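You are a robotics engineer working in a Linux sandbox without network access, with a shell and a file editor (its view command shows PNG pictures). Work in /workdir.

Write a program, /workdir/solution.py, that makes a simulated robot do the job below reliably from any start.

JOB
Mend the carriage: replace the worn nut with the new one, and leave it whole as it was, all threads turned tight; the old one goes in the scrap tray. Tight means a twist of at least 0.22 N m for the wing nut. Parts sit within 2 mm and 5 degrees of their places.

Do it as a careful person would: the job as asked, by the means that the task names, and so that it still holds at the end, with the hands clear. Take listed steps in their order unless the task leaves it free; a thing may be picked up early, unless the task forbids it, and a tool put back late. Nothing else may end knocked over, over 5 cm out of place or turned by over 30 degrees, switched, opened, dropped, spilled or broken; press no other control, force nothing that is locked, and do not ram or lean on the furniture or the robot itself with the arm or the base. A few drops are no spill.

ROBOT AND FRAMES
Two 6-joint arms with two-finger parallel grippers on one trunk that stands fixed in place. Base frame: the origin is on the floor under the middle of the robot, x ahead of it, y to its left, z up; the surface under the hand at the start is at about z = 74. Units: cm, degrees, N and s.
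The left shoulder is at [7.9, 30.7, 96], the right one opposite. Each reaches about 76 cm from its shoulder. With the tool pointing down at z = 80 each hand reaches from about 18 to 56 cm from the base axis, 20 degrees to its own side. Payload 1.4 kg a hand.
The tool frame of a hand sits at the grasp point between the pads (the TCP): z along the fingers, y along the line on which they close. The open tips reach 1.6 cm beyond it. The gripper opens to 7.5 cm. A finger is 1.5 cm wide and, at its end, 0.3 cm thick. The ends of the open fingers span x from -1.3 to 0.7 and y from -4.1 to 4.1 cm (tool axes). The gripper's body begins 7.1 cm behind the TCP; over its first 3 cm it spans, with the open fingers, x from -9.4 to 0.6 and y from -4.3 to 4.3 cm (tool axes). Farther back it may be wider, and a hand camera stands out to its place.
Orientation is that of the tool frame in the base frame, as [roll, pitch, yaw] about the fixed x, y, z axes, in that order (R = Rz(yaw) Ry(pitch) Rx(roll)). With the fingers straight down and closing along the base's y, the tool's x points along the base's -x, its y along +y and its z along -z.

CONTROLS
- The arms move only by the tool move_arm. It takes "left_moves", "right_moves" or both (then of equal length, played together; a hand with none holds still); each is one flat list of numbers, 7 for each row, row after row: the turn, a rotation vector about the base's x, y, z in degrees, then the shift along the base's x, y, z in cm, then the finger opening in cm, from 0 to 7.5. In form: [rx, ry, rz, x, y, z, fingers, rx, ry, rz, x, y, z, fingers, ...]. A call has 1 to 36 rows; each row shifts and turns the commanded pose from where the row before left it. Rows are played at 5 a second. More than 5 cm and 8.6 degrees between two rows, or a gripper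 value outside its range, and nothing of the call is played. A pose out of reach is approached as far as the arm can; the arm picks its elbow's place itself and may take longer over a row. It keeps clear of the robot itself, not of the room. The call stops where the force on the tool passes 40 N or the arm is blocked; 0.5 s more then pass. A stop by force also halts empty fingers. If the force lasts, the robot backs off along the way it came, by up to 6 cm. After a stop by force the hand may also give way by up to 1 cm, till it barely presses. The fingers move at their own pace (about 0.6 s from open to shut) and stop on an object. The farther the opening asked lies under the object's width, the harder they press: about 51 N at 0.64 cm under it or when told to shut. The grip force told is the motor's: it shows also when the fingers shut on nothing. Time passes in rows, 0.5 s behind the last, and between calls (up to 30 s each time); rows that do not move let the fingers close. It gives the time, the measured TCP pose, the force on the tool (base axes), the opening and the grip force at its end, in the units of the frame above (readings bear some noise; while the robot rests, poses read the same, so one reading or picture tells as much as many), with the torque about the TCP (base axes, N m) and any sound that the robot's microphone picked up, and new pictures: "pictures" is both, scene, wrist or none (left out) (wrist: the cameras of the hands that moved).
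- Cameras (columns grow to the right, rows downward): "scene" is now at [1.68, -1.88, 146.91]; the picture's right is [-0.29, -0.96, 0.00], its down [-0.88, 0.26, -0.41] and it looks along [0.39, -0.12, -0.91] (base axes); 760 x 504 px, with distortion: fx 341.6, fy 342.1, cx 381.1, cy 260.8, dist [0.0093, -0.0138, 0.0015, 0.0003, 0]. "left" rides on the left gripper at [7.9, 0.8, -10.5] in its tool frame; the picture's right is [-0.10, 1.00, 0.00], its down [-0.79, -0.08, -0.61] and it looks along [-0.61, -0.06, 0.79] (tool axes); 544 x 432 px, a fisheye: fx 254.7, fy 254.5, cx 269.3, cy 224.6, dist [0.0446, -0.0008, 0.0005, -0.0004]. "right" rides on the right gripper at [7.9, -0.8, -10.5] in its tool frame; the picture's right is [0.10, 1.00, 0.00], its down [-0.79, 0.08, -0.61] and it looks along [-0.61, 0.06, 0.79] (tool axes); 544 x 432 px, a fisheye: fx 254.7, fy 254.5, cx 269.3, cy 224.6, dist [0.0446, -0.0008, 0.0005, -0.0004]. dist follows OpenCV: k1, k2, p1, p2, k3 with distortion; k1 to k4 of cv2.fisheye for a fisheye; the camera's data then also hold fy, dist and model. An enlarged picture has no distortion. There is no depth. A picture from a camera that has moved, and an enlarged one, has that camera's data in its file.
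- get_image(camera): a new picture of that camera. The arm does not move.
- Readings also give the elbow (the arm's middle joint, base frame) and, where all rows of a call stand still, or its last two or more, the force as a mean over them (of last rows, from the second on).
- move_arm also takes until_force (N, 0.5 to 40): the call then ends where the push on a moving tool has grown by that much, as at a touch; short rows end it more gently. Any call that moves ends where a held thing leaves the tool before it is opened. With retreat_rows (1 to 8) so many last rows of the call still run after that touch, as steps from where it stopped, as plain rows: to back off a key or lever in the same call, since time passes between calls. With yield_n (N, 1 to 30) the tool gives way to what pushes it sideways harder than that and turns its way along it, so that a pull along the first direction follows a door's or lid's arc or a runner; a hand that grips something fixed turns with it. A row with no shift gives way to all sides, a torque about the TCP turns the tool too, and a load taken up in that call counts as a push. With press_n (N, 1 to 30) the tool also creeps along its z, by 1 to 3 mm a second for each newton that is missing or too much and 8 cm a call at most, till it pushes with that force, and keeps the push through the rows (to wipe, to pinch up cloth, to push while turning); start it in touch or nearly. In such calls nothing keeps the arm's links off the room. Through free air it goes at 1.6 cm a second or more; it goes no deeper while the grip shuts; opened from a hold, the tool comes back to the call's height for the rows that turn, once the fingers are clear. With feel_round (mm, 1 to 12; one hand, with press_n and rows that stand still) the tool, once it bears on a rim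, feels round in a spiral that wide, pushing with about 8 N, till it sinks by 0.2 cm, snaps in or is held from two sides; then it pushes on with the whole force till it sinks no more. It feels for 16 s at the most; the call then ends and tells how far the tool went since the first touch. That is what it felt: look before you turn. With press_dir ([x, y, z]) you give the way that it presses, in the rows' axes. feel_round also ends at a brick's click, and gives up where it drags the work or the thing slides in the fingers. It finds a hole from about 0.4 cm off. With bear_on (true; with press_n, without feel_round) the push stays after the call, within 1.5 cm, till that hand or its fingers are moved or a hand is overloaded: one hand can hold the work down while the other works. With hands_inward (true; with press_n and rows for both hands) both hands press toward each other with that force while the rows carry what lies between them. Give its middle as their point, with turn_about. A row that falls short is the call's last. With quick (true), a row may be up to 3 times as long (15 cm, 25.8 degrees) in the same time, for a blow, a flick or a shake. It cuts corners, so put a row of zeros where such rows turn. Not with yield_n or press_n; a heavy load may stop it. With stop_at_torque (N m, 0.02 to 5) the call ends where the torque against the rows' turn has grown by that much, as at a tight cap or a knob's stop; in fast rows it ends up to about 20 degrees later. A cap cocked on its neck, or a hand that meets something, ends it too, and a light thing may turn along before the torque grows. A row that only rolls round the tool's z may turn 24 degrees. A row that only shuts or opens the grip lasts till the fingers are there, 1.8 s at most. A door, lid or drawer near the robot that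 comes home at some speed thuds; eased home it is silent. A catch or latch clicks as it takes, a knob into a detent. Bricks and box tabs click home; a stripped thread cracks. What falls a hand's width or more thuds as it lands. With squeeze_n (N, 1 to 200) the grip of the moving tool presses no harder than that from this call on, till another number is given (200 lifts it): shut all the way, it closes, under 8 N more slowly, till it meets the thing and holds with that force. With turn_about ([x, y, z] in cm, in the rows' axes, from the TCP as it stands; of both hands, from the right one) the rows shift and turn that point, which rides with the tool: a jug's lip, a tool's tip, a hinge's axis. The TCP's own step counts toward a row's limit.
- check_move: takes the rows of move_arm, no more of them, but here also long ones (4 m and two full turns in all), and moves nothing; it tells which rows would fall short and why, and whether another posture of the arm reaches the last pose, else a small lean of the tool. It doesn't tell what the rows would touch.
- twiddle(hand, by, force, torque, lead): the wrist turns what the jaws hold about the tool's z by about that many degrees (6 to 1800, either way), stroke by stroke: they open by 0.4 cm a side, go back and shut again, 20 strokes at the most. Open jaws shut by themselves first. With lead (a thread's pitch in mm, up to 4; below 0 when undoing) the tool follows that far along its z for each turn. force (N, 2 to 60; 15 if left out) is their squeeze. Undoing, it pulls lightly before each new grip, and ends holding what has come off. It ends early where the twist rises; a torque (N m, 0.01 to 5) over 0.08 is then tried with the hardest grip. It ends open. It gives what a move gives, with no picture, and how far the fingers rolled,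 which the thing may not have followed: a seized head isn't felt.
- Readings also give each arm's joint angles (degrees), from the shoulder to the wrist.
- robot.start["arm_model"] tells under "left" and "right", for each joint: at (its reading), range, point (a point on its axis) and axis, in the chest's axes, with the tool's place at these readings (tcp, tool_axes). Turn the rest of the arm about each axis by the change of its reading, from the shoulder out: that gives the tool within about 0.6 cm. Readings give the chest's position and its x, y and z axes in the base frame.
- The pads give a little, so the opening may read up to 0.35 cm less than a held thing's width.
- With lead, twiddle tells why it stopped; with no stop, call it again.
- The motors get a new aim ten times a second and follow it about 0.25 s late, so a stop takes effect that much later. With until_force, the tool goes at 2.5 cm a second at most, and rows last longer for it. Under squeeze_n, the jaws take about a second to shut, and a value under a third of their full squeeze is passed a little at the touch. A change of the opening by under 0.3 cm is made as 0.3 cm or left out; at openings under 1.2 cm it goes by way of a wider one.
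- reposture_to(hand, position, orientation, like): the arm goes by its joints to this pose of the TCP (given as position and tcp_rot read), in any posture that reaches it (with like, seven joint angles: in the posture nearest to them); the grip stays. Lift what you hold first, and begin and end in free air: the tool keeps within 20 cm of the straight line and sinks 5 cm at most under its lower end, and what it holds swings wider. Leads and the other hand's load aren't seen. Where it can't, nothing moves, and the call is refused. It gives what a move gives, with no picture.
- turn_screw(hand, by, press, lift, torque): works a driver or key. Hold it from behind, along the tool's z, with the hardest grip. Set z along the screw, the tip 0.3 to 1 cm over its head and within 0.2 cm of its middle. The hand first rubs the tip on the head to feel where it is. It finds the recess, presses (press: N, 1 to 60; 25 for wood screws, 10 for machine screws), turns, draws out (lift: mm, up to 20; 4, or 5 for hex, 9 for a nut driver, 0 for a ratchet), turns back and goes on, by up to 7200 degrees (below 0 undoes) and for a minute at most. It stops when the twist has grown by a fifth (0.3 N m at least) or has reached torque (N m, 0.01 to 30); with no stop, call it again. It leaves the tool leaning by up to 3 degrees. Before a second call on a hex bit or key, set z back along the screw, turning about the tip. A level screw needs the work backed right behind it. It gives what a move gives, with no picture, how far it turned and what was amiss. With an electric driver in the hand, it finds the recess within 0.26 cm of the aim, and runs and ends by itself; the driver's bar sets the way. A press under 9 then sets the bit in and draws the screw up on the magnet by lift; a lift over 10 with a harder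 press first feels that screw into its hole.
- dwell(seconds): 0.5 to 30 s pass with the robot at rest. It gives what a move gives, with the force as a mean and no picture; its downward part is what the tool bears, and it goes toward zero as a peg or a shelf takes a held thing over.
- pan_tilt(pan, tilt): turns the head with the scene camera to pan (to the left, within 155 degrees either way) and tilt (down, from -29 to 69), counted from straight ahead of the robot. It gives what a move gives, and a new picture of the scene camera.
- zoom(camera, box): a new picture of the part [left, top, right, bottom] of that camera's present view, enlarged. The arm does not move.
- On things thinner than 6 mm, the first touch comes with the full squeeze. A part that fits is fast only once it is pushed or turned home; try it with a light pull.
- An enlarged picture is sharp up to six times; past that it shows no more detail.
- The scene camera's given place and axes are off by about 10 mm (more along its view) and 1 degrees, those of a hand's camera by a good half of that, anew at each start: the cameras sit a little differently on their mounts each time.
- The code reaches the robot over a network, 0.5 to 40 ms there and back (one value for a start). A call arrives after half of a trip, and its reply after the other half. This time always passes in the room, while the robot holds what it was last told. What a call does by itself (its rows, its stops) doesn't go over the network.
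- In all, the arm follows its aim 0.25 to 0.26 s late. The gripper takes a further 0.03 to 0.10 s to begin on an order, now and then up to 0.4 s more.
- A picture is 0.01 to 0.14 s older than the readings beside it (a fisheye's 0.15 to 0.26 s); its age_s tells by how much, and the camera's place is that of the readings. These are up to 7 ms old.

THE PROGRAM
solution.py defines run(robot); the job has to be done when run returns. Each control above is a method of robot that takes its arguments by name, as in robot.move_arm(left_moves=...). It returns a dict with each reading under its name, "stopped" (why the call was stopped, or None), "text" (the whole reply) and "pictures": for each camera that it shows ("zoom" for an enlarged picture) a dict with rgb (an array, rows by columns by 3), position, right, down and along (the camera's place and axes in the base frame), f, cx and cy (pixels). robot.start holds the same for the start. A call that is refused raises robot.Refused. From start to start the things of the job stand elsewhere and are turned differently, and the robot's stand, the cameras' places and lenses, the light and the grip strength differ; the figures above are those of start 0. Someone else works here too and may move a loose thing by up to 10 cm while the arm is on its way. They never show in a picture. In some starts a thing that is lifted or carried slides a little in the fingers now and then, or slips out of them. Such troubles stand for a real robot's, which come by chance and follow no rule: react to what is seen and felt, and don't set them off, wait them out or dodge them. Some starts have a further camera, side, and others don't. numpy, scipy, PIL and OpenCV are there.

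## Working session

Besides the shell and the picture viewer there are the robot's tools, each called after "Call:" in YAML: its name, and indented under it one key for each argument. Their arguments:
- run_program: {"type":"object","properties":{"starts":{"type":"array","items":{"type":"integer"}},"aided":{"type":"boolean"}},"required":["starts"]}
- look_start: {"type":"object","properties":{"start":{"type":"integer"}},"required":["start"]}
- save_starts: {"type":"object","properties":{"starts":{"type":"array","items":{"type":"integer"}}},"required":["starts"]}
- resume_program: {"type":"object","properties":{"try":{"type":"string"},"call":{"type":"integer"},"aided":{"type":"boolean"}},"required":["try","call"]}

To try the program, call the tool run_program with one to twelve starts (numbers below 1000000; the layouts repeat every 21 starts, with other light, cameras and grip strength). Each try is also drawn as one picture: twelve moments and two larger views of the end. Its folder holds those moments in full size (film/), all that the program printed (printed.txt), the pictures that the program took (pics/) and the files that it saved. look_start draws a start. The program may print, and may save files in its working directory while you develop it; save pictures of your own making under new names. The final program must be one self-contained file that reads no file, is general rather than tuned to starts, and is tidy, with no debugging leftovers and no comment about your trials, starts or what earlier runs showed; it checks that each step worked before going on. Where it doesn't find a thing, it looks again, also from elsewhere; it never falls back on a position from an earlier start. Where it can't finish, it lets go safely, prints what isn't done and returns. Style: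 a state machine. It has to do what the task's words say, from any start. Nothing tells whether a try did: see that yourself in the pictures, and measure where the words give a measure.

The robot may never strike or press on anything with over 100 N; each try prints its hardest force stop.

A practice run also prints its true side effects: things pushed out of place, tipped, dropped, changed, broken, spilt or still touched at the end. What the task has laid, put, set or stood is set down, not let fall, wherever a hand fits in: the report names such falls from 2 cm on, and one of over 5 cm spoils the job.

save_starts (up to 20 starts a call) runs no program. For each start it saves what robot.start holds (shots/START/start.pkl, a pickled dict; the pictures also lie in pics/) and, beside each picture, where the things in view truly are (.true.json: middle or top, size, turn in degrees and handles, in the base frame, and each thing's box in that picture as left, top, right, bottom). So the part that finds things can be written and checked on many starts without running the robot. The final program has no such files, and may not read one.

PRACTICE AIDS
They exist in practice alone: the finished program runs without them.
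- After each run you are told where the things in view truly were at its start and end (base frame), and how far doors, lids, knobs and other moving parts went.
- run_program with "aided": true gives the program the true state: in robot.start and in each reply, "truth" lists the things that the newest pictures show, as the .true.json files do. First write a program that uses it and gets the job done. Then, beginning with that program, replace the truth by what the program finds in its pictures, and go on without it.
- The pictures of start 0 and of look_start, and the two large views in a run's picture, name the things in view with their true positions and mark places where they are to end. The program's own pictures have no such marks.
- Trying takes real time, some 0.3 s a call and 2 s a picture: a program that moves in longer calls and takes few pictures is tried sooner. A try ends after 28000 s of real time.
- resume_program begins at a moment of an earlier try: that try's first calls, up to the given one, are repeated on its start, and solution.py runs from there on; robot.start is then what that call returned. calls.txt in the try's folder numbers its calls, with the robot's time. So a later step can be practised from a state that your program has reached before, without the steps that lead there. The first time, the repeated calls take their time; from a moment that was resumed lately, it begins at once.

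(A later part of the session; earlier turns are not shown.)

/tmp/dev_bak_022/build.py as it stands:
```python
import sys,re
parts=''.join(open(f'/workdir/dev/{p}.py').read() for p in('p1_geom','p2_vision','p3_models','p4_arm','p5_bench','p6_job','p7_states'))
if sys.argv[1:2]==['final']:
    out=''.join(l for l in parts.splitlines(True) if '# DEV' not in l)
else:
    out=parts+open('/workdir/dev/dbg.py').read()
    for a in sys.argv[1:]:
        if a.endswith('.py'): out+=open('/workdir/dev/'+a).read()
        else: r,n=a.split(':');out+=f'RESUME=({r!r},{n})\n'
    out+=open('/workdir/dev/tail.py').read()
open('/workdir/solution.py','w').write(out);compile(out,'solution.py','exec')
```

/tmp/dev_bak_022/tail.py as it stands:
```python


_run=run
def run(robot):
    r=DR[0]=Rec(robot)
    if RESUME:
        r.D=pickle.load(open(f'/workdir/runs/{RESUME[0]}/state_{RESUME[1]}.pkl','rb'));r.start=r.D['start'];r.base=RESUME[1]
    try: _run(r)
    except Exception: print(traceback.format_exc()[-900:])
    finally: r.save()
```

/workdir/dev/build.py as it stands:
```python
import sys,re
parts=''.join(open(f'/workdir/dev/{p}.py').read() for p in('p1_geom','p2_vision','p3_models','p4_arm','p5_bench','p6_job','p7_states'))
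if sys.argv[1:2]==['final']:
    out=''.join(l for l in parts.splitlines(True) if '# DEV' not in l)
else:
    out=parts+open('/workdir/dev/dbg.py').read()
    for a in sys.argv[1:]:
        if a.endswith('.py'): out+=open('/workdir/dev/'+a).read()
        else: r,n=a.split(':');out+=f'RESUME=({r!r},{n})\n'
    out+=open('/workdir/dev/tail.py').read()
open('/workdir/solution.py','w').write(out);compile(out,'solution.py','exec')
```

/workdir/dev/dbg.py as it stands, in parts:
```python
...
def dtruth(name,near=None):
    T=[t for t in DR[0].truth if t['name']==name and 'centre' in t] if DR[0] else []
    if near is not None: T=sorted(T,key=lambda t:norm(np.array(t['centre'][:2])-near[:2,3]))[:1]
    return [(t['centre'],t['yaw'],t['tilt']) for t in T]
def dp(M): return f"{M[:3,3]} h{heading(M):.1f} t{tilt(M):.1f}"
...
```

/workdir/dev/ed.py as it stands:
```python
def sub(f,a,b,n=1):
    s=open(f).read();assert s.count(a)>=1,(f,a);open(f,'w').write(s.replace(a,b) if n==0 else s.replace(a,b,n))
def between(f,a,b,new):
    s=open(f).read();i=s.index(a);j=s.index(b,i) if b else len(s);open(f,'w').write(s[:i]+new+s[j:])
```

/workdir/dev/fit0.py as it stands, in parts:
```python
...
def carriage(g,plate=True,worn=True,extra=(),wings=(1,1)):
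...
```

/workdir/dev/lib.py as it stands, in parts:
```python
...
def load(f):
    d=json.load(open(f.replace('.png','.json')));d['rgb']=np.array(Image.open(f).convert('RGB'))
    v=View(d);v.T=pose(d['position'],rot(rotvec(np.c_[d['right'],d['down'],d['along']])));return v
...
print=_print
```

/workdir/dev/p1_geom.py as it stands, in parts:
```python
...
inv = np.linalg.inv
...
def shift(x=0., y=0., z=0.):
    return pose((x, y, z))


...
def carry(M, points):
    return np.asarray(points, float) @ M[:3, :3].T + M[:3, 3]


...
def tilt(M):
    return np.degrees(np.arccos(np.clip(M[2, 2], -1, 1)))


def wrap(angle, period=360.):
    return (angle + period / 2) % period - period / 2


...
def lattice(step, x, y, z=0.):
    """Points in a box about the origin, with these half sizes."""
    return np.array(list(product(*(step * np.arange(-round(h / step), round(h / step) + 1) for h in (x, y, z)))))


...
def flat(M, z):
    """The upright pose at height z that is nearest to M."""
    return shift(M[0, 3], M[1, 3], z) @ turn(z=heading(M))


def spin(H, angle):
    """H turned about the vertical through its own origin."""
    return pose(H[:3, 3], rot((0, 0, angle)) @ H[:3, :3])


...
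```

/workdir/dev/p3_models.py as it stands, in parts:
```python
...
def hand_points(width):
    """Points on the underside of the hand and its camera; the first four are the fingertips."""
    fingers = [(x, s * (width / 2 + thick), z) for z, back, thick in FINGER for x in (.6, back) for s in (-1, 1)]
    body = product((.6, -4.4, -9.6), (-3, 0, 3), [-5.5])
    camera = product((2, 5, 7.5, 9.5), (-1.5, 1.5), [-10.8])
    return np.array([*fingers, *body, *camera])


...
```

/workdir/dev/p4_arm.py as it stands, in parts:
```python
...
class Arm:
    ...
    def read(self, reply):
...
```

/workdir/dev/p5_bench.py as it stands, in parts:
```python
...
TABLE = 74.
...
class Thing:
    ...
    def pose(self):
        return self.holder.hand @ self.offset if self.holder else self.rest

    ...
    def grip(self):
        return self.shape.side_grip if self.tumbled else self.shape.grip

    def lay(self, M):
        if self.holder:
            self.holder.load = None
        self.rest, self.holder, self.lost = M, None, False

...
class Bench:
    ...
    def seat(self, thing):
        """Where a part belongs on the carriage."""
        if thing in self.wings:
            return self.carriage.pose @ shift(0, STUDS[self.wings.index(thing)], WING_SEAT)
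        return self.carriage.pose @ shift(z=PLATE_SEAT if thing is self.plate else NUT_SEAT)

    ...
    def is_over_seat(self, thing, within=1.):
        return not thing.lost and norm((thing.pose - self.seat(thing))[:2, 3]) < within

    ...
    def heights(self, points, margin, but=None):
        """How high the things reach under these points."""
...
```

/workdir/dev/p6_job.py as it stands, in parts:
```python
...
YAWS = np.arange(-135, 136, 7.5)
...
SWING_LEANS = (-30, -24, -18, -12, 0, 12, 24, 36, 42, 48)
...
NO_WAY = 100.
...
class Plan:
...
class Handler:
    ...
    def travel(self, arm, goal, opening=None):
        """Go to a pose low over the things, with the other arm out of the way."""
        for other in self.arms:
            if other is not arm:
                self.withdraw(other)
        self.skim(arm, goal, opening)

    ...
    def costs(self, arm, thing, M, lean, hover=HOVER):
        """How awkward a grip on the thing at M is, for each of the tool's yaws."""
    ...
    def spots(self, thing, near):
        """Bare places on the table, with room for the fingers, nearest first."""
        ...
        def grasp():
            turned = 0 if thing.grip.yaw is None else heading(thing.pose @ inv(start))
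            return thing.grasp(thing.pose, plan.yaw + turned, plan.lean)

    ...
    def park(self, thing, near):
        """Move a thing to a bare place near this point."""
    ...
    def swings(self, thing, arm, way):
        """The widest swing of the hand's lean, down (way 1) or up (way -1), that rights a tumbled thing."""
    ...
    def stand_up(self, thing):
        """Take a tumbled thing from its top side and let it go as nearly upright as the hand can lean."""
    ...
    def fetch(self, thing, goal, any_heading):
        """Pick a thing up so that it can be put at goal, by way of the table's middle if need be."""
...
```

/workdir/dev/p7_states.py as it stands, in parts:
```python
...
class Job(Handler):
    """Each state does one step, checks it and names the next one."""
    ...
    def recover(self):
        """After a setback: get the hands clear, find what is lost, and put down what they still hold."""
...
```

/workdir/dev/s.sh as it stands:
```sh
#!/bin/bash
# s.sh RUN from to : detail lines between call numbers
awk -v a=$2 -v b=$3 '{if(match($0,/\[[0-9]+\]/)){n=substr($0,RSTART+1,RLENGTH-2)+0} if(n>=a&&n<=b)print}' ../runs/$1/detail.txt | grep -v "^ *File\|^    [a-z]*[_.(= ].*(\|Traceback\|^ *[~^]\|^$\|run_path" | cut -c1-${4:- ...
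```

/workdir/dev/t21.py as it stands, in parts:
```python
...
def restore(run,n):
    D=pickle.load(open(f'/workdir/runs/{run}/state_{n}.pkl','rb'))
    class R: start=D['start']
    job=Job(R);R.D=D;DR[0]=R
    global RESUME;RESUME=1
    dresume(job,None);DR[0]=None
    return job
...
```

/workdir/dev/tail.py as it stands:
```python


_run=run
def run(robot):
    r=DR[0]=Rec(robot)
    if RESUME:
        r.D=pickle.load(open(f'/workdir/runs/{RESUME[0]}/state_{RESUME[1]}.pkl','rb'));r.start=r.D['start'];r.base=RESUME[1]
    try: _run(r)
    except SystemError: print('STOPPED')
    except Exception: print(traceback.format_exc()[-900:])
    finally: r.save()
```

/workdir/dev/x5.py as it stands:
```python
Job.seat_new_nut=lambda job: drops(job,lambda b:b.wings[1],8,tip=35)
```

```bash
cd /workdir/dev && ./s.sh 038_start192 0 110 | head -60
```

```text
STATE seat_new_nut call 401 t 613.3 cpu 1
  [5] l carriage 131 0.96 off [ 0.01  0.1  -0.27 -0.27 -0.04 -0.11]
  [6] l wing nut 103 0.79 [-3.94 17.09  0.01] h-112.2 t0.4  [([44.6, 14.1, 75.1], -22.0, 0)]
  [9] l wing nut 102 0.77 [-3.97 17.08 -0.04] h-113.0 t0.6  [([44.6, 14.1, 75.1], -22.0, 0)]
  [16] l wing nut 76 0.81 [-4.05 17.13  0.91] h-112.8 t0.7 held, slid [ 0.53 -0.53 -0.27 -0.01  0.02 -0.01] [([44.5, 14.1, 76.0], -23.0, 0)]
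DROP 0 wing nut at call 18 from [-13.14   2.4    4.6 ] h-131.6 t34.8
  [25] r carriage 244 1.00 off [ 0.2   0.23 -0.03  0.01  0.28  0.08]
  [27] r wing nut 124 0.91 [-13.13   2.5    0.66] h-134.7 t0.0  [([35.3, -0.6, 75.9], -45.0, 0)]
  recovered at 27 [34.91 -1.07 74.66] h-134.9 t0.0 [([35.3, -0.6, 75.9], -45.0, 0)]
  [33] l wing nut 107 0.81 [-13.12   2.43   0.81] h-134.8 t0.4  [([35.3, -0.6, 75.9], -45.0, 0)]
  [36] l wing nut 111 0.84 [-13.18   2.33   0.81] h-134.6 t0.5  [([35.3, -0.6, 75.9], -45.0, 0)]
  [42] l wing nut 75 0.81 [-13.29   2.39   1.51] h-134.9 t0.5 held, slid [-0.16 -0.49 -0.38 -0.01 -0.1   0.03] [([35.2, -0.5, 76.6], -45.0, 1)]
DROP 1 wing nut at call 44 from [-9.21  0.47  3.91] h-54.6 t34.7
  [53] r wing nut 17 0.13 [-0.    6.4   5.39] h168.1 t0.1  [([41.6, -3.5, 74.8], 55.0, 90)]
  [53] r wing nut 31 0.27 [-0.16  6.23  4.53] h121.5 t0.1  [([41.6, -3.5, 74.8], 55.0, 90)]
  [54] r wing nut 40 0.28 [-6.48 -1.09 -0.03] h-134.5 t0.4  [([41.6, -3.5, 74.8], 55.0, 90)]
  [55] r wing nut 54 0.39 [-8.88  0.16  0.64] h-124.9 t2.4  [([41.6, -3.5, 74.8], 55.0, 90)]
  [56] r wing nut 78 0.60 [-4.08  4.11  1.57] h-25.4 t5.3  [([41.6, -3.5, 74.8], 55.0, 90)]
  [57] r wing nut 51 0.51 [-1.12 -0.56  3.86] h-99.7 t6.9  [([41.6, -3.5, 74.8], 55.0, 90)]
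  [58] r wing nut 67 0.60 [-7.78  0.14  0.84] h-52.3 t86.3  [([41.6, -3.5, 74.8], 55.0, 90)]
  [63] r wing nut 19 0.33 [0.  6.4 4.8] h108.3 t0.4  [([41.6, -3.5, 74.8], 55.0, 90)]
  [63] r wing nut 24 0.41 [-0.16  6.32  4.58] h108.3 t0.5  [([41.6, -3.5, 74.8], 55.0, 90)]
  [64] r wing nut 38 0.28 [-6.54 -1.25  0.16] h-136.6 t0.4  [([41.6, -3.5, 74.8], 55.0, 90)]
  [65] r wing nut 12 0.22 [ 8.48 28.62 -0.18] h-144.2 t0.1  [([41.6, -3.5, 74.8], 55.0, 90)]
  [66] r wing nut 10 0.31 [ 10.5 -38.9  -0.4] h-146.5 t0.1  [([49.3, -20.2, 75.1], -168.0, 0)]
  [67] r wing nut 10 0.30 [ 10.39 -42.4   -0.44] h-144.2 t0.1  [([49.3, -20.2, 75.1], -168.0, 0)]
  [68] r wing nut 62 0.47 [-9.    0.01  0.71] h-60.5 t2.8  [([41.6, -3.5, 74.8], 55.0, 90)]
  [69] r wing nut 71 0.49 [-4.34  0.69  1.15] h19.8 t4.2  [([41.6, -3.5, 74.8], 55.0, 90)]
  [70] r wing nut 64 0.44 [-0.    0.11  4.16] h-148.7 t2.0  [([41.6, -3.5, 74.8], 55.0, 90)]
  [71] r wing nut 53 0.50 [-7.37  0.06  0.5 ] h-41.3 t105.4  [([41.6, -3.5, 74.8], 55.0, 90)]
  [72] r wing nut 48 0.48 [ 0.82 21.82  6.5 ] h-41.9 t128.9  [([41.6, -3.5, 74.8], 55.0, 90)]
  [77] r wing nut 1 0.09 [-0.    6.4   4.58] h90.1 t0.1  [([41.6, -3.5, 74.8], 55.0, 90)]
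  [77] wing nut: nothing
  [78] r wing nut 34 0.26 [-7.99 -0.71  0.21] h-144.9 t0.4  [([41.6, -3.5, 74.8], 55.0, 90)]
  [79] r wing nut 60 0.44 [-9.13 -0.61  0.8 ] h21.3 t2.3  [([41.6, -3.5, 74.8], 55.0, 90)]
  [80] r wing nut 76 0.63 [-3.54  0.34  1.05] h-141.8 t7.3  [([41.6, -3.5, 74.8], 55.0, 90)]
  [81] r wing nut 92 0.64 [-2.81  1.71  4.12] h22.3 t4.9  [([41.6, -3.5, 74.8], 55.0, 90)]
  [82] r wing nut 66 0.56 [-7.83  0.03  1.14] h-50.9 t90.4  [([41.6, -3.5, 74.8], 55.0, 90)]
  [88] l wing nut 54 0.38 [-6.89 -0.25  0.05] h-25.8 t0.7  [([41.6, -3.5, 74.8], 55.0, 90)]
  [89] l wing nut 18 0.16 [  1.78 -29.51   0.  ] h-45.5 t0.3  [([49.3, -20.2, 75.1], -168.0, 0)]
  [90] l wing nut 95 0.66 [-7.18 -0.56 -0.3 ] h-33.1 t17.9  [([41.6, -3.5, 74.8], 55.0, 90)]
  [96] r wing nut 17 0.13 [-0.    6.41  5.38] h127.3 t0.2  [([41.6, -3.5, 74.8], 55.0, 90)]
  [96] r wing nut 32 0.26 [-0.15  6.23  4.64] h126.9 t0.4  [([41.6, -3.5, 74.8], 55.0, 90)]
  [97] r wing nut 40 0.28 [-6.57 -1.13  0.05] h44.9 t0.7  [([41.6, -3.5, 74.8], 55.0, 90)]
  [98] r wing nut 58 0.44 [-9.17 -0.68  0.79] h21.3 t4.6  [([41.6, -3.5, 74.8], 55.0, 90)]
  [99] r wing nut 61 0.47 [-4.03  3.89  1.39] h-28.8 t1.9  [([41.6, -3.5, 74.8], 55.0, 90)]
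  [100] r wing nut 61 0.46 [-1.14 -0.29  3.95] h-17.0 t2.4  [([41.6, -3.5, 74.8], 55.0, 90)]
  [101] r wing nut 91 0.79 [-7.7   0.25  0.62] h-48.8 t88.9  [([41.6, -3.5, 74.8], 55.0, 90)]
  setback in recover the wing nut lies on its side 101
  setback in recover the wing nut lies on its side 102
  setback in recover the wing nut lies on its side 103
STOPPED
```

```bash
cd /workdir/dev && cat t21.py && python3 t4.py 038_start192:58 038_start192:82 038_start192:101 038_start192:90 038_start192:81 038_start192:71
```

```text
exec(open('lib.py').read())
import sys
def restore(run,n):
    D=pickle.load(open(f'/workdir/runs/{run}/state_{n}.pkl','rb'))
    class R: start=D['start']
    job=Job(R);R.D=D;DR[0]=R
    global RESUME;RESUME=1
    dresume(job,None);DR[0]=None
    return job
if __name__=='__main__':
    h=restore(sys.argv[1],int(sys.argv[2]));b=h.bench
    for t in b.things: print(t.name,t.lost,t.pose is not None and dp(t.pose))
    for w in b.wings:
        for arm,lean in product(h.arms,(18,24,30)):
            c=h.costs(arm,w,b.seat(w),lean,hover=1.8);print(arm.side,lean,''.join('.' if x>=10 else str(int(x)) for x in c))
    im=np.dstack([b.white*255,b.free*160,np.clip(b.leaflet*9,0,255)]).astype(np.uint8)[::-1,::-1]
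    Image.fromarray(cv2.resize(im,None,fx=2,fy=2,interpolation=0)).save('/workdir/pics/m.png')
```

View /workdir/pics/m.png

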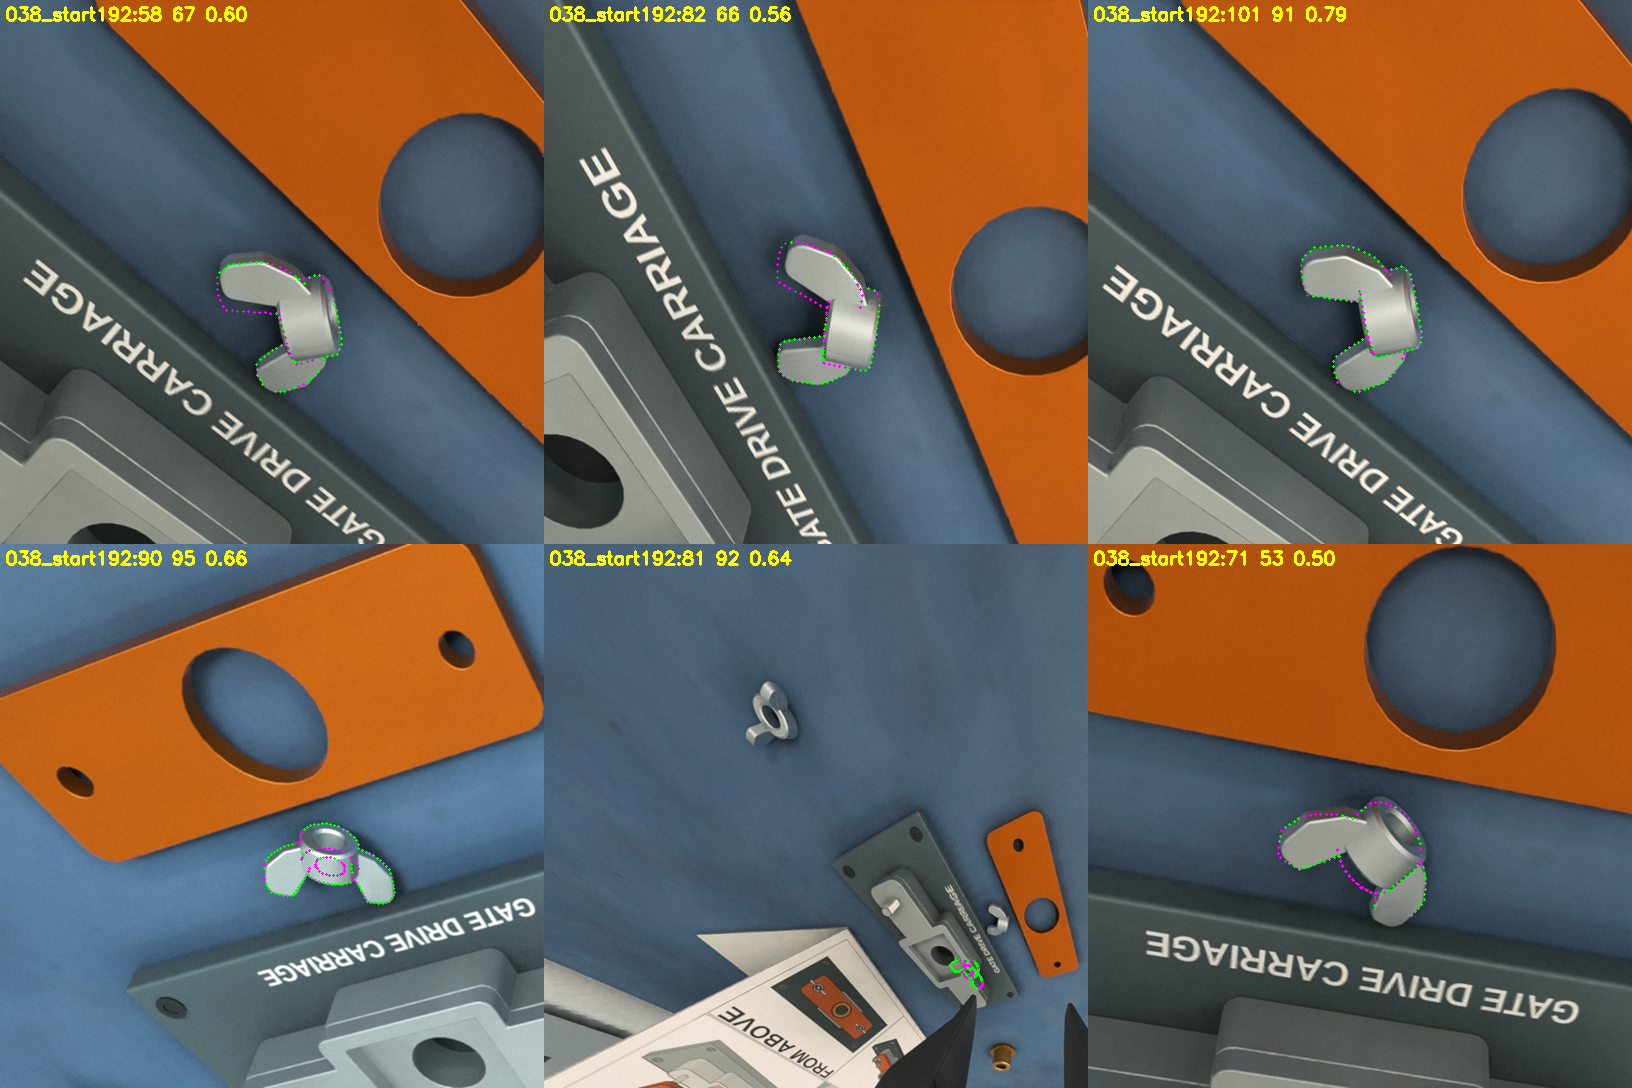

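```bash
cd /workdir/dev && cat > t25.py <<'EOF'
exec(open('t21.py').read().split("if __name__")[0])
h=restore('032_start192',401);b=h.bench
S=pickle.load(open('/workdir/runs/038_start192/sights.pkl','rb'));s=[s for s in S if s['n']==101][-1]
w=b.wings[1];w.lay(s['hand']@s['mount']@s['M']);print(dp(w.pose),w.pose[:3,2],w.pose[:3,1])
for arm in h.arms:
    for lean in SWING_LEANS:
        c=h.costs(arm,w,w.pose,lean);print(arm.side,'%3d'%lean,''.join('.' if x>=12 else str(min(9,int(x))) for x in c))
print(YAWS)
EOF
python3 t25.py
```

```text
[40.33 -3.34 74.62] h-49.0 t88.9 [ 0.82 -0.57  0.02] [ 0.56  0.79 -0.24]
left -30 .....................................
left -24 .....................................
left -18 .....................................
left -12 .....................................
left   0 .....................................
left  12 .....................................
left  24 .................333.................
left  36 ...............4444444...............
left  42 ..................4..................
left  48 ..................5..................
right -30 .....................................
right -24 .....................................
right -18 .....................................
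right -12 .....................................
right   0 .....................................
right  12 .....................................
right  24 .................333.................
right  36 ...............4443444...............
right  42 ..................4..................
right  48 ..................5..................
[-135.  -127.5 -120.  -112.5 -105.   -97.5  -90.   -82.5  -75.   -67.5  -60.   -52.5  -45.   -37.5  -30.   -22.5  -15.    -7.5    0.     7.5   15.    22.5   30.    37.5   45.    52.5   60.
   67.5   75.    82.5   90.    97.5  105.   112.5  120.   127.5  135. ]
```

```bash
cd /workdir/dev && cat > q17.py <<'EOF'
exec(open('ed.py').read())
between('p6_job.py','    def swings(self','    def stand_up(', '''    def swings(self, thing, arm, way):
        """The widest swing of the hand's lean, down (way 1) or up (way -1), that rights a tumbled thing."""
        top, leans = thing.pose[:3, 2], SWING_LEANS[::-way]
        askew = np.abs(wrap(YAWS - np.degrees(np.arctan2(-way * top[1], -way * top[0]))))
        for take in leans:
            misses = askew + NO_WAY * (self.costs(arm, thing, thing.pose, take) > 12)
            if misses.min() > 16:
                continue
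            for lean, spot in product(leans[::-1], self.spots(thing, np.array([34, arm.sign * 14]))[:3]):
                costs = self.costs(arm, thing, spot, lean)
                if costs.min() < 10 and way * (take - lean) < tilt(thing.pose) + 6:
                    goal = thing.grasp(spot, YAWS[costs.argmin()], lean)
                    return [Plan(way * (lean - take), arm, take, YAWS[misses.argmin()], goal)]
        return []

''')
EOF
python3 q17.py && python3 build.py x4.py x5.py 032_start192:401
```

```text
(no output)
```

Call:
resume_program:
  try: "032_start192"
  call: 401
  aided: true

```text
start 192: the program ran to its end; ended at 1398 s after 404 calls; force stops 0; side effects: none; picture: runs/039_start192/film.png
truly, at the start (base frame, cm): new nut middle [52.7, 20.8, 76.0], turned -151.0 degrees; keeper plate middle [48.5, -3.0, 78.4], turned -90.0 degrees; wing nut middle [48.5, 3.4, 79.9], turned -90.0 degrees; wing nut middle [48.5, -9.4, 79.9], turned -90.0 degrees; worn nut middle [48.5, -3.0, 79.2], turned -90.0 degrees; scrap tray top [51.0, -39.0, 74.4], turned -93.0 degrees; scrap tray middle [51.0, -39.0, 75.4], turned -93.0 degrees
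truly, at the end (base frame, cm): new nut middle [52.7, 20.8, 76.0], turned -151.0 degrees; keeper plate middle [34.2, -17.7, 74.4], turned 143.0 degrees; wing nut middle [35.6, -2.0, 74.8], turned -8.0 degrees; wing nut middle [49.3, -20.2, 75.1], turned -168.0 degrees; worn nut middle [51.5, -39.1, 76.4], turned -122.0 degrees; scrap tray top [51.0, -39.0, 74.4], turned -93.0 degrees; leaflet middle [73.8, 8.9, 87.3], turned -107.0 degrees; scrap tray middle [51.0, -39.0, 75.4], turned -93.0 degrees
DROP 0 wing nut at call 18 from [-7.21 12.12  3.61] h-120.4 t34.8
  recovered at 27 [41.12  8.47 74.  ] h-123.8 t0.0 [([41.5, 9.1, 75.1], -33.0, 0)]
DROP 1 wing nut at call 42 from [-10.87   1.86   3.68] h-145.4 t34.7
  setback in recover the wing nut is not where it was 253
  setback in recover the wing nut is not where it was 390
  setback in recover the wing nut is not where it was 404
STOPPED
```

```bash
cd /workdir/dev && ./s.sh 039_start192 42 410 150 | awk '!/wing nut [0-9]+ 0\.[0-4]/' | head -90
```

```text
  [49] r carriage 272 1.00 off [ 0.14  0.08 -0.09  0.05  0.24  0.07]
  [53] r wing nut 70 0.51 [-12.26  -0.26   0.58] h-114.6 t4.4  [([36.7, -2.4, 74.8], -18.0, 90)]
  [54] r wing nut 73 0.56 [-4.05  4.22  1.41] h151.5 t5.2  [([36.7, -2.4, 74.8], -18.0, 90)]
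  [55] r wing nut 46 0.56 [-1.33 -0.19  4.08] h148.8 t1.6  [([36.7, -2.4, 74.8], -18.0, 90)]
  [64] r wing nut 29 0.60 [ -3.03 -36.12  -0.06] h157.9 t0.2  [([49.3, -20.2, 75.1], -168.0, 0)]
  [67] r wing nut 78 0.54 [-4.35  0.72  1.14] h-163.0 t0.9  [([36.7, -2.4, 74.8], -18.0, 90)]
  [68] r wing nut 44 0.54 [-1.25 -0.24  3.91] h-119.3 t3.6  [([36.7, -2.4, 74.8], -18.0, 90)]
  [69] r wing nut 50 0.52 [-12.93  -0.75   2.58] h148.2 t103.5  [([36.7, -2.4, 74.8], -18.0, 90)]
  [79] r wing nut 77 0.54 [-2.78  1.73  4.04] h-164.1 t1.0  [([36.7, -2.4, 74.8], -18.0, 90)]
  [88] l wing nut 62 0.60 [-11.43   3.15   2.21] h169.4 t73.7  [([36.7, -2.4, 74.8], -18.0, 90)]
  [95] l wing nut 66 0.63 [-11.71   3.02   2.14] h-133.6 t99.0  [([36.7, -2.4, 74.8], -18.0, 90)]
  [103] r wing nut 79 0.54 [-4.1   0.66  1.38] h-153.5 t3.0  [([36.7, -2.4, 74.8], -18.0, 90)]
  [104] r wing nut 73 0.74 [-0.85  6.71  3.88] h-87.5 t4.8  [([36.7, -2.4, 74.8], -18.0, 90)]
  [105] r wing nut 60 0.50 [-11.62   1.02   3.15] h-145.7 t122.5  [([36.7, -2.4, 74.8], -18.0, 90)]
  [115] r wing nut 77 0.56 [-4.37  1.67  1.15] h144.4 t4.0  [([36.7, -2.4, 74.8], -18.0, 90)]
  [116] r wing nut 13 0.68 [-1.29  0.23  4.24] h134.3 t0.8  [([36.7, -2.4, 74.8], -18.0, 90)]
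  [118] r wing nut 45 0.90 [ -3.21 -34.93   1.6 ] h123.8 t105.5  [([49.3, -20.2, 75.1], -168.0, 0)]
  [124] r wing nut 69 0.50 [-12.12  -0.26   0.53] h-115.7 t2.1  [([36.7, -2.4, 74.8], -18.0, 90)]
  [125] r wing nut 70 0.53 [-3.81  1.14  1.32] h151.1 t5.2  [([36.7, -2.4, 74.8], -18.0, 90)]
  [126] r wing nut 89 0.62 [-2.78  1.91  3.99] h-163.1 t1.1  [([36.7, -2.4, 74.8], -18.0, 90)]
  [135] l wing nut 65 0.57 [-11.6    3.28   1.58] h-154.8 t62.8  [([36.7, -2.4, 74.8], -18.0, 90)]
  [142] wing nut: nothing
  [147] l carriage 268 1.00 off [ 0.48  0.06  0.28  0.15  0.37 -0.43]
  [158] l wing nut 60 0.51 [-11.02   2.77   1.27] h-120.6 t72.8  [([36.7, -2.4, 74.8], -18.0, 90)]
  [165] l wing nut 64 0.52 [-12.24   0.77   3.34] h-113.7 t140.1  [([36.7, -2.4, 74.8], -18.0, 90)]
  [176] r wing nut 59 0.54 [ 1.43 21.91  5.44] h162.6 t84.0  [([36.7, -2.4, 74.8], -18.0, 90)]
  [179] r carriage 269 1.00 off [-0.3   0.13 -0.12  0.02 -0.33 -0.23]
  [183] r wing nut 33 0.65 [ 5.45 22.56 -0.08] h168.4 t0.1  [([36.7, -2.4, 74.8], -18.0, 90)]
  [185] r wing nut 87 0.67 [-11.61   1.37   0.99] h-120.5 t77.1  [([36.7, -2.4, 74.8], -18.0, 90)]
  [191] r wing nut 70 0.51 [-12.31  -0.32   0.8 ] h-114.6 t2.2  [([36.7, -2.4, 74.8], -18.0, 90)]
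  [192] r wing nut 80 0.57 [-4.19  0.4   1.32] h-154.8 t1.8  [([36.7, -2.4, 74.8], -18.0, 90)]
  [193] r wing nut 37 0.66 [-1.22 -0.3   3.87] h-38.3 t5.1  [([36.7, -2.4, 74.8], -18.0, 90)]
  [204] r wing nut 83 0.56 [-4.35  0.72  1.14] h-163.2 t0.8  [([36.7, -2.4, 74.8], -18.0, 90)]
  [213] r wing nut 67 0.52 [-12.07  -0.19   0.57] h-108.1 t4.8  [([36.7, -2.4, 74.8], -18.0, 90)]
  [214] r wing nut 77 0.58 [-3.86  1.72  1.17] h152.8 t5.6  [([36.7, -2.4, 74.8], -18.0, 90)]
  [215] r wing nut 86 0.60 [-2.68  1.67  3.95] h-163.0 t2.8  [([36.7, -2.4, 74.8], -18.0, 90)]
  [216] r wing nut 47 0.51 [-12.53  -1.07   2.17] h161.9 t102.3  [([36.7, -2.4, 74.8], -18.0, 90)]
  [219] r carriage 53 1.00 off [-0.39  0.28 -0.14 -0.18 -0.35 -0.23]
  [222] r wing nut 57 0.58 [-12.17   0.3    2.43] h74.3 t171.4  [([36.7, -2.4, 74.8], -18.0, 90)]
  [225] r carriage 302 0.99 off [0.38 0.   0.13 0.03 0.35 0.05]
  [228] r wing nut 72 0.58 [-11.96   1.5    2.32] h-118.8 t103.9  [([36.7, -2.4, 74.8], -18.0, 90)]
  [231] r carriage 280 1.00 off [-0.27 -0.1  -0.27  0.11 -0.36 -0.18]
  [235] r wing nut 31 0.55 [ -2.66 -35.74   0.72] h-153.5 t55.4  [([49.3, -20.2, 75.1], -168.0, 0)]
  [240] r wing nut 58 0.53 [-11.99  -0.03  -0.12] h-157.5 t0.3  [([36.7, -2.4, 74.8], -18.0, 90)]
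  [241] r wing nut 69 0.69 [-12.36  -2.18   2.38] h-60.4 t125.7  [([36.7, -2.4, 74.8], -18.0, 90)]
  [248] r wing nut 72 0.51 [-4.19  0.24  1.4 ] h-152.3 t2.9  [([36.7, -2.4, 74.8], -18.0, 90)]
  [250] r wing nut 52 0.74 [-11.72   1.38   1.45] h-34.1 t142.8  [([36.7, -2.4, 74.8], -18.0, 90)]
PLAN wing nut (-66.0, 'right', 36, 90, '[ 33.89 -18.3   76.24] h-37.5 t150.0')
  setback in recover the wing nut is not where it was 253
  [262] r wing nut 78 0.59 [-4.16  1.83  1.2 ] h-17.9 t0.9  [([36.7, -2.4, 74.8], -18.0, 90)]
  [263] r wing nut 46 0.65 [-1.61  0.02  4.02] h-15.5 t1.7  [([36.7, -2.4, 74.8], -18.0, 90)]
  [274] r wing nut 76 0.55 [-4.38  1.62  1.15] h-34.0 t5.4  [([36.7, -2.4, 74.8], -18.0, 90)]
  [275] r wing nut 51 0.55 [-1.53 -0.19  4.13] h-115.0 t3.5  [([36.7, -2.4, 74.8], -18.0, 90)]
  [276] r wing nut 53 0.55 [-12.76  -0.92   1.98] h-20.3 t89.8  [([36.7, -2.4, 74.8], -18.0, 90)]
  [283] r wing nut 70 0.50 [-12.16  -0.39   0.81] h-113.6 t3.1  [([36.7, -2.4, 74.8], -18.0, 90)]
  [284] r wing nut 75 0.56 [-4.18  1.34  1.18] h-12.5 t3.1  [([36.7, -2.4, 74.8], -18.0, 90)]
  [285] r wing nut 81 0.56 [-2.64  1.66  3.89] h18.4 t2.5  [([36.7, -2.4, 74.8], -18.0, 90)]
  [286] r wing nut 48 0.52 [-12.66  -0.93   1.39] h-44.9 t80.4  [([36.7, -2.4, 74.8], -18.0, 90)]
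  [294] l wing nut 64 0.53 [-11.09   2.58   1.2 ] h-125.1 t72.4  [([36.7, -2.4, 74.8], -18.0, 90)]
  [301] l wing nut 62 0.61 [-11.3    3.91   3.23] h-46.8 t119.3  [([36.7, -2.4, 74.8], -18.0, 90)]
  [310] l wing nut 77 0.54 [-11.4    0.69   0.72] h-67.3 t3.7  [([36.7, -2.4, 74.8], -18.0, 90)]
  [311] l wing nut 84 0.64 [-5.01  4.1   1.09] h-137.1 t2.0  [([36.7, -2.4, 74.8], -18.0, 90)]
  [312] l wing nut 76 0.58 [-1.58  1.81  3.91] h-51.2 t4.2  [([36.7, -2.4, 74.8], -18.0, 90)]
  [313] l wing nut 51 0.53 [-10.87   2.55   1.5 ] h-29.0 t75.7  [([36.7, -2.4, 74.8], -18.0, 90)]
  [326] l wing nut 61 0.52 [-12.9   -0.11   3.  ] h-36.1 t89.3  [([36.7, -2.4, 74.8], -18.0, 90)]
  [334] l wing nut 6 0.67 [  9.77 -38.53   0.04] h23.1 t0.0  [([49.3, -20.2, 75.1], -168.0, 0)]
  [335] l wing nut 75 0.53 [-12.45   0.45   0.62] h-83.5 t4.6  [([36.7, -2.4, 74.8], -18.0, 90)]
  [336] l wing nut 74 0.57 [-4.15 -1.34  1.21] h21.2 t3.6  [([36.7, -2.4, 74.8], -18.0, 90)]
  [337] l wing nut 47 0.53 [-2.78 -1.06  4.07] h-5.8 t1.5  [([36.7, -2.4, 74.8], -18.0, 90)]
  [338] l wing nut 80 0.86 [-11.46   1.68   0.94] h-122.8 t90.7  [([36.7, -2.4, 74.8], -18.0, 90)]
PLAN wing nut (-66.0, 'right', 36, 75, '[ 33.89 -18.3   76.24] h-37.5 t150.0')
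  [343] r wing nut 66 0.71 [-11.55   1.73   0.86] h-123.3 t90.0  [([36.7, -2.4, 74.8], -18.0, 90)]
  [346] r wing nut 67 0.75 [-11.61   1.77   0.87] h-123.4 t89.8  [([36.7, -2.4, 74.8], -18.0, 90)]
  [379] r carriage 50 1.00 off [-0.25  0.27  0.   -0.26 -0.09 -0.12]
  [382] wing nut: nothing
  [383] r wing nut 75 0.74 [-13.18   1.05   2.  ] h-119.3 t165.4  [([35.6, -2.0, 74.8], -8.0, 90)]
PLAN wing nut (-48.0, 'left', 0, -22, '[33.43 14.02 76.21] h-82.5 t132.0')
  [388] l carriage 28 1.00 off [-0.04 -0.14 -0.21 -0.08 -0.06 -0.06]
  [389] l carriage 29 1.00 off [ 0.18 -0.17 -0.29 -0.07 -0.05 -0.13]
  setback in recover the wing nut is not where it was 390
  [400] r wing nut 85 0.66 [-4.37  2.2   1.13] h-45.3 t1.7  [([35.6, -2.0, 74.8], -8.0, 90)]
  [401] r wing nut 82 0.67 [-13.06   1.89   1.77] h-65.0 t116.3  [([35.6, -2.0, 74.8], -8.0, 90)]
PLAN wing nut (-66.0, 'right', 36, 90, '[ 33.89 -18.3   76.24] h-37.5 t150.0')
  setback in recover the wing nut is not where it was 404
STOPPED
```

```bash
cd /workdir/dev && grep STATE ../runs/032_start192/detail.txt; cat > x6.py <<'EOF'

def natural_drops(job,which,count,xs=(-8,-1)):
    rng=np.random.default_rng(int(time.time()*1000)%100000);b=job.bench
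    for k in range(count):
        thing=which(b)
        try:
            if b.is_over_seat(thing) or tilt(thing.pose)>3 or thing.pose[2,3]>TABLE+.3: job.park(thing,np.array([37.,b.carriage.pose[1,3]]))
            plan=job.fetch(thing,b.seat(thing),False);arm=plan.arm
            C=b.carriage.pose
            M=shift(rng.uniform(*xs),rng.uniform(-1.5,1.5))@spin(flat(plan.goal,TABLE),rng.uniform(-6,6))
            H=M@inv(thing.offset)
            X=np.r_[carry(H,hand_points(arm.width)),carry(H@thing.offset,lattice(1,*thing.shape.size[:2]))]
            H=shift(z=(b.heights(X,2.,thing)+1.4+rng.uniform(0,1.)-X[:,2]).max())@H
            job.travel(arm,H)
            print(f'DROP {k} {thing.name} at call {DR[0].n} from',dp(inv(C)@thing.pose))
            thing.lay(thing.pose);thing.lost=True
            arm.grip(7.5)
            for attempt in range(3):
                try: job.recover();break
                except Setback as e: print('  setback in recover',e,DR[0].n)
            else: break
            print('  recovered at',DR[0].n,dp(inv(C)@thing.pose),dtruth(thing.name,thing.pose))
        except Setback as e:
            print('  setback',e,DR[0].n)
            job.recover()
    raise SystemError('stop')
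Job.put_on_plate=lambda job: natural_drops(job,lambda b:b.plate,8)
EOF
```

```text
STATE find_carriage call 0 t 0.0 cpu 1
STATE calibrate_arms call 7 t 6.7 cpu 2
STATE survey_table call 26 t 28.0 cpu 4
STATE take_off_wing_nuts call 51 t 50.2 cpu 6
STATE take_off_plate call 315 t 515.4 cpu 23
STATE scrap_worn_nut call 361 t 566.7 cpu 25
STATE seat_new_nut call 401 t 613.3 cpu 27
STATE put_on_plate call 453 t 670.8 cpu 30
STATE put_on_wing_nuts call 514 t 734.7 cpu 32
STATE put_on_wing_nuts call 565 t 787.2 cpu 34
STATE put_on_wing_nuts call 768 t 1072.8 cpu 44
STATE check_scrap_tray call 915 t 1316.7 cpu 51
STATE clear_hands call 922 t 1325.1 cpu 52
```

```bash
cd /workdir/dev && python3 build.py x6.py 032_start192:453
```

```text
(no output)
```

Call:
resume_program:
  try: "032_start192"
  call: 453
  aided: true

```text
start 192: the program ran to its end; ended at 797 s after 78 calls; force stops 0; side effects: none; picture: runs/040_start192/film.png
truly, at the start (base frame, cm): new nut middle [52.7, 20.8, 76.0], turned -151.0 degrees; keeper plate middle [48.5, -3.0, 78.4], turned -90.0 degrees; wing nut middle [48.5, 3.4, 79.9], turned -90.0 degrees; wing nut middle [48.5, -9.4, 79.9], turned -90.0 degrees; worn nut middle [48.5, -3.0, 79.2], turned -90.0 degrees; scrap tray top [51.0, -39.0, 74.4], turned -93.0 degrees; scrap tray middle [51.0, -39.0, 75.4], turned -93.0 degrees
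truly, at the end (base frame, cm): new nut middle [48.5, -3.0, 79.2], turned -90.0 degrees; keeper plate middle [41.2, -3.7, 75.0], turned -90.0 degrees; wing nut middle [44.6, 14.1, 75.1], turned -22.0 degrees; wing nut middle [49.3, -20.2, 75.1], turned -168.0 degrees; worn nut middle [51.5, -39.1, 76.4], turned -122.0 degrees; scrap tray top [51.0, -39.0, 74.4], turned -93.0 degrees; leaflet middle [73.8, 8.9, 87.3], turned -107.0 degrees; scrap tray middle [51.0, -39.0, 75.4], turned -93.0 degrees
DROP 0 keeper plate at call 20 from [-5.42 -0.67 10.11] h0.5 t0.6
  recovered at 28 [-11.08  -1.08   0.  ] h6.7 t0.0 [([37.4, -4.1, 74.4], -83.0, 180)]
  setback the keeper plate is not where it was 34
DROP 2 keeper plate at call 61 from [-7.15 -0.28  6.51] h4.0 t0.6
  recovered at 73 [-7.14 -0.66  0.6 ] h-0.3 t14.2 [([41.2, -3.7, 75.0], -90.0, 166)]
  setback the keeper plate cannot be reached 73
  setback the keeper plate cannot be reached 74
  setback the keeper plate cannot be reached 75
  setback the keeper plate cannot be reached 76
  setback the keeper plate cannot be reached 77
STOPPED
```

```bash
cd /workdir/dev && ./s.sh 040_start192 0 80 150 | head -40; python3 t4.py 040_start192:28 040_start192:33 040_start192:34 040_start192:73
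```

```text
STATE put_on_plate call 453 t 670.9 cpu 1
PLAN keeper plate (3.7, 'right', 12, 90, '[48.03 -3.62 78.  ] h-0.2 t0.0')
  [6] r keeper plate 136 1.00 [-11.45   0.65  -0.05] h0.1 t0.3  [([37.0, -2.4, 74.4], -90.0, 0)]
  [10] r keeper plate 116 0.99 [-11.46   0.63  -0.03] h0.2 t0.1  [([37.0, -2.4, 74.4], -90.0, 0)]
  [18] r keeper plate 86 0.98 [-11.7    0.45   0.73] h-0.1 t0.5 held, slid [-0.07 -0.11 -0.19 -0.   -0.04 -0.04] [([36.8, -2.6, 75.1], -90.0, 1)]
DROP 0 keeper plate at call 20 from [-5.42 -0.67 10.11] h0.5 t0.6
  [27] r keeper plate 57 0.48 [-1.26 -0.97  4.65] h0.1 t0.4  [([37.4, -4.1, 74.4], -83.0, 180)]
  [28] r keeper plate 136 1.00 [-11.09  -1.08   0.01] h6.7 t0.2  [([37.4, -4.1, 74.4], -83.0, 180)]
  recovered at 28 [-11.08  -1.08   0.  ] h6.7 t0.0 [([37.4, -4.1, 74.4], -83.0, 180)]
PLAN keeper plate (4.05, 'right', 12, 96, '[48.03 -3.62 78.  ] h-0.2 t0.0')
  [33] r keeper plate 42 0.31 [-10.72  -1.22  -0.03] h6.6 t0.1  [([36.8, 4.5, 74.4], -83.0, 180)]
  [34] r keeper plate 58 0.43 [-11.02   1.48  -0.02] h6.6 t0.3  [([36.8, 4.5, 74.4], -83.0, 180)]
  setback the keeper plate is not where it was 34
  [41] r keeper plate 64 0.59 [-0.61  0.04  3.45] h0.0 t1.6  [([36.8, 4.5, 74.4], -83.0, 180)]
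  [42] r keeper plate 123 1.00 [-11.72   7.47   0.03] h6.7 t0.1  [([36.8, 4.5, 74.4], -83.0, 180)]
PLAN keeper plate (3.78, 'right', 12, 96, '[48.03 -3.62 78.  ] h-0.2 t0.0')
  [46] r keeper plate 136 1.00 [-11.75   7.5   -0.01] h6.6 t0.2  [([36.8, 4.5, 74.4], -83.0, 180)]
  [50] r keeper plate 121 0.98 [-11.75   7.49   0.01] h6.6 t0.2  [([36.8, 4.5, 74.4], -83.0, 180)]
  [59] r keeper plate 84 0.98 [-11.8    7.31   0.96] h6.7 t0.8 held, slid [-0.07 -0.03 -0.02  0.   -0.01  0.02] [([36.7, 4.3, 75.3], -83.0, 179)]
DROP 2 keeper plate at call 61 from [-7.15 -0.28  6.51] h4.0 t0.6
  [69] r keeper plate 52 0.44 [-1.01 -0.52  4.21] h0.1 t0.3  [([41.2, -3.7, 75.0], -90.0, 166)]
  [70] r keeper plate 73 0.55 [-7.32 -0.66  0.24] h-0.3 t0.4  [([41.2, -3.7, 75.0], -90.0, 166)]
  [71] r keeper plate 32 0.38 [-1.92  4.81  1.17] h-87.7 t4.9  [([41.2, -3.7, 75.0], -90.0, 166)]
  [72] r keeper plate 37 0.34 [-3.13  1.95  3.94] h88.1 t3.8  [([41.2, -3.7, 75.0], -90.0, 166)]
  [73] r keeper plate 136 1.00 [-7.14 -0.66  0.6 ] h-0.3 t14.2  [([41.2, -3.7, 75.0], -90.0, 166)]
  recovered at 73 [-7.14 -0.66  0.6 ] h-0.3 t14.2 [([41.2, -3.7, 75.0], -90.0, 166)]
  setback the keeper plate cannot be reached 73
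  setback the keeper plate cannot be reached 74
  setback the keeper plate cannot be reached 75
  setback the keeper plate cannot be reached 76
  setback the keeper plate cannot be reached 77
STOPPED
```

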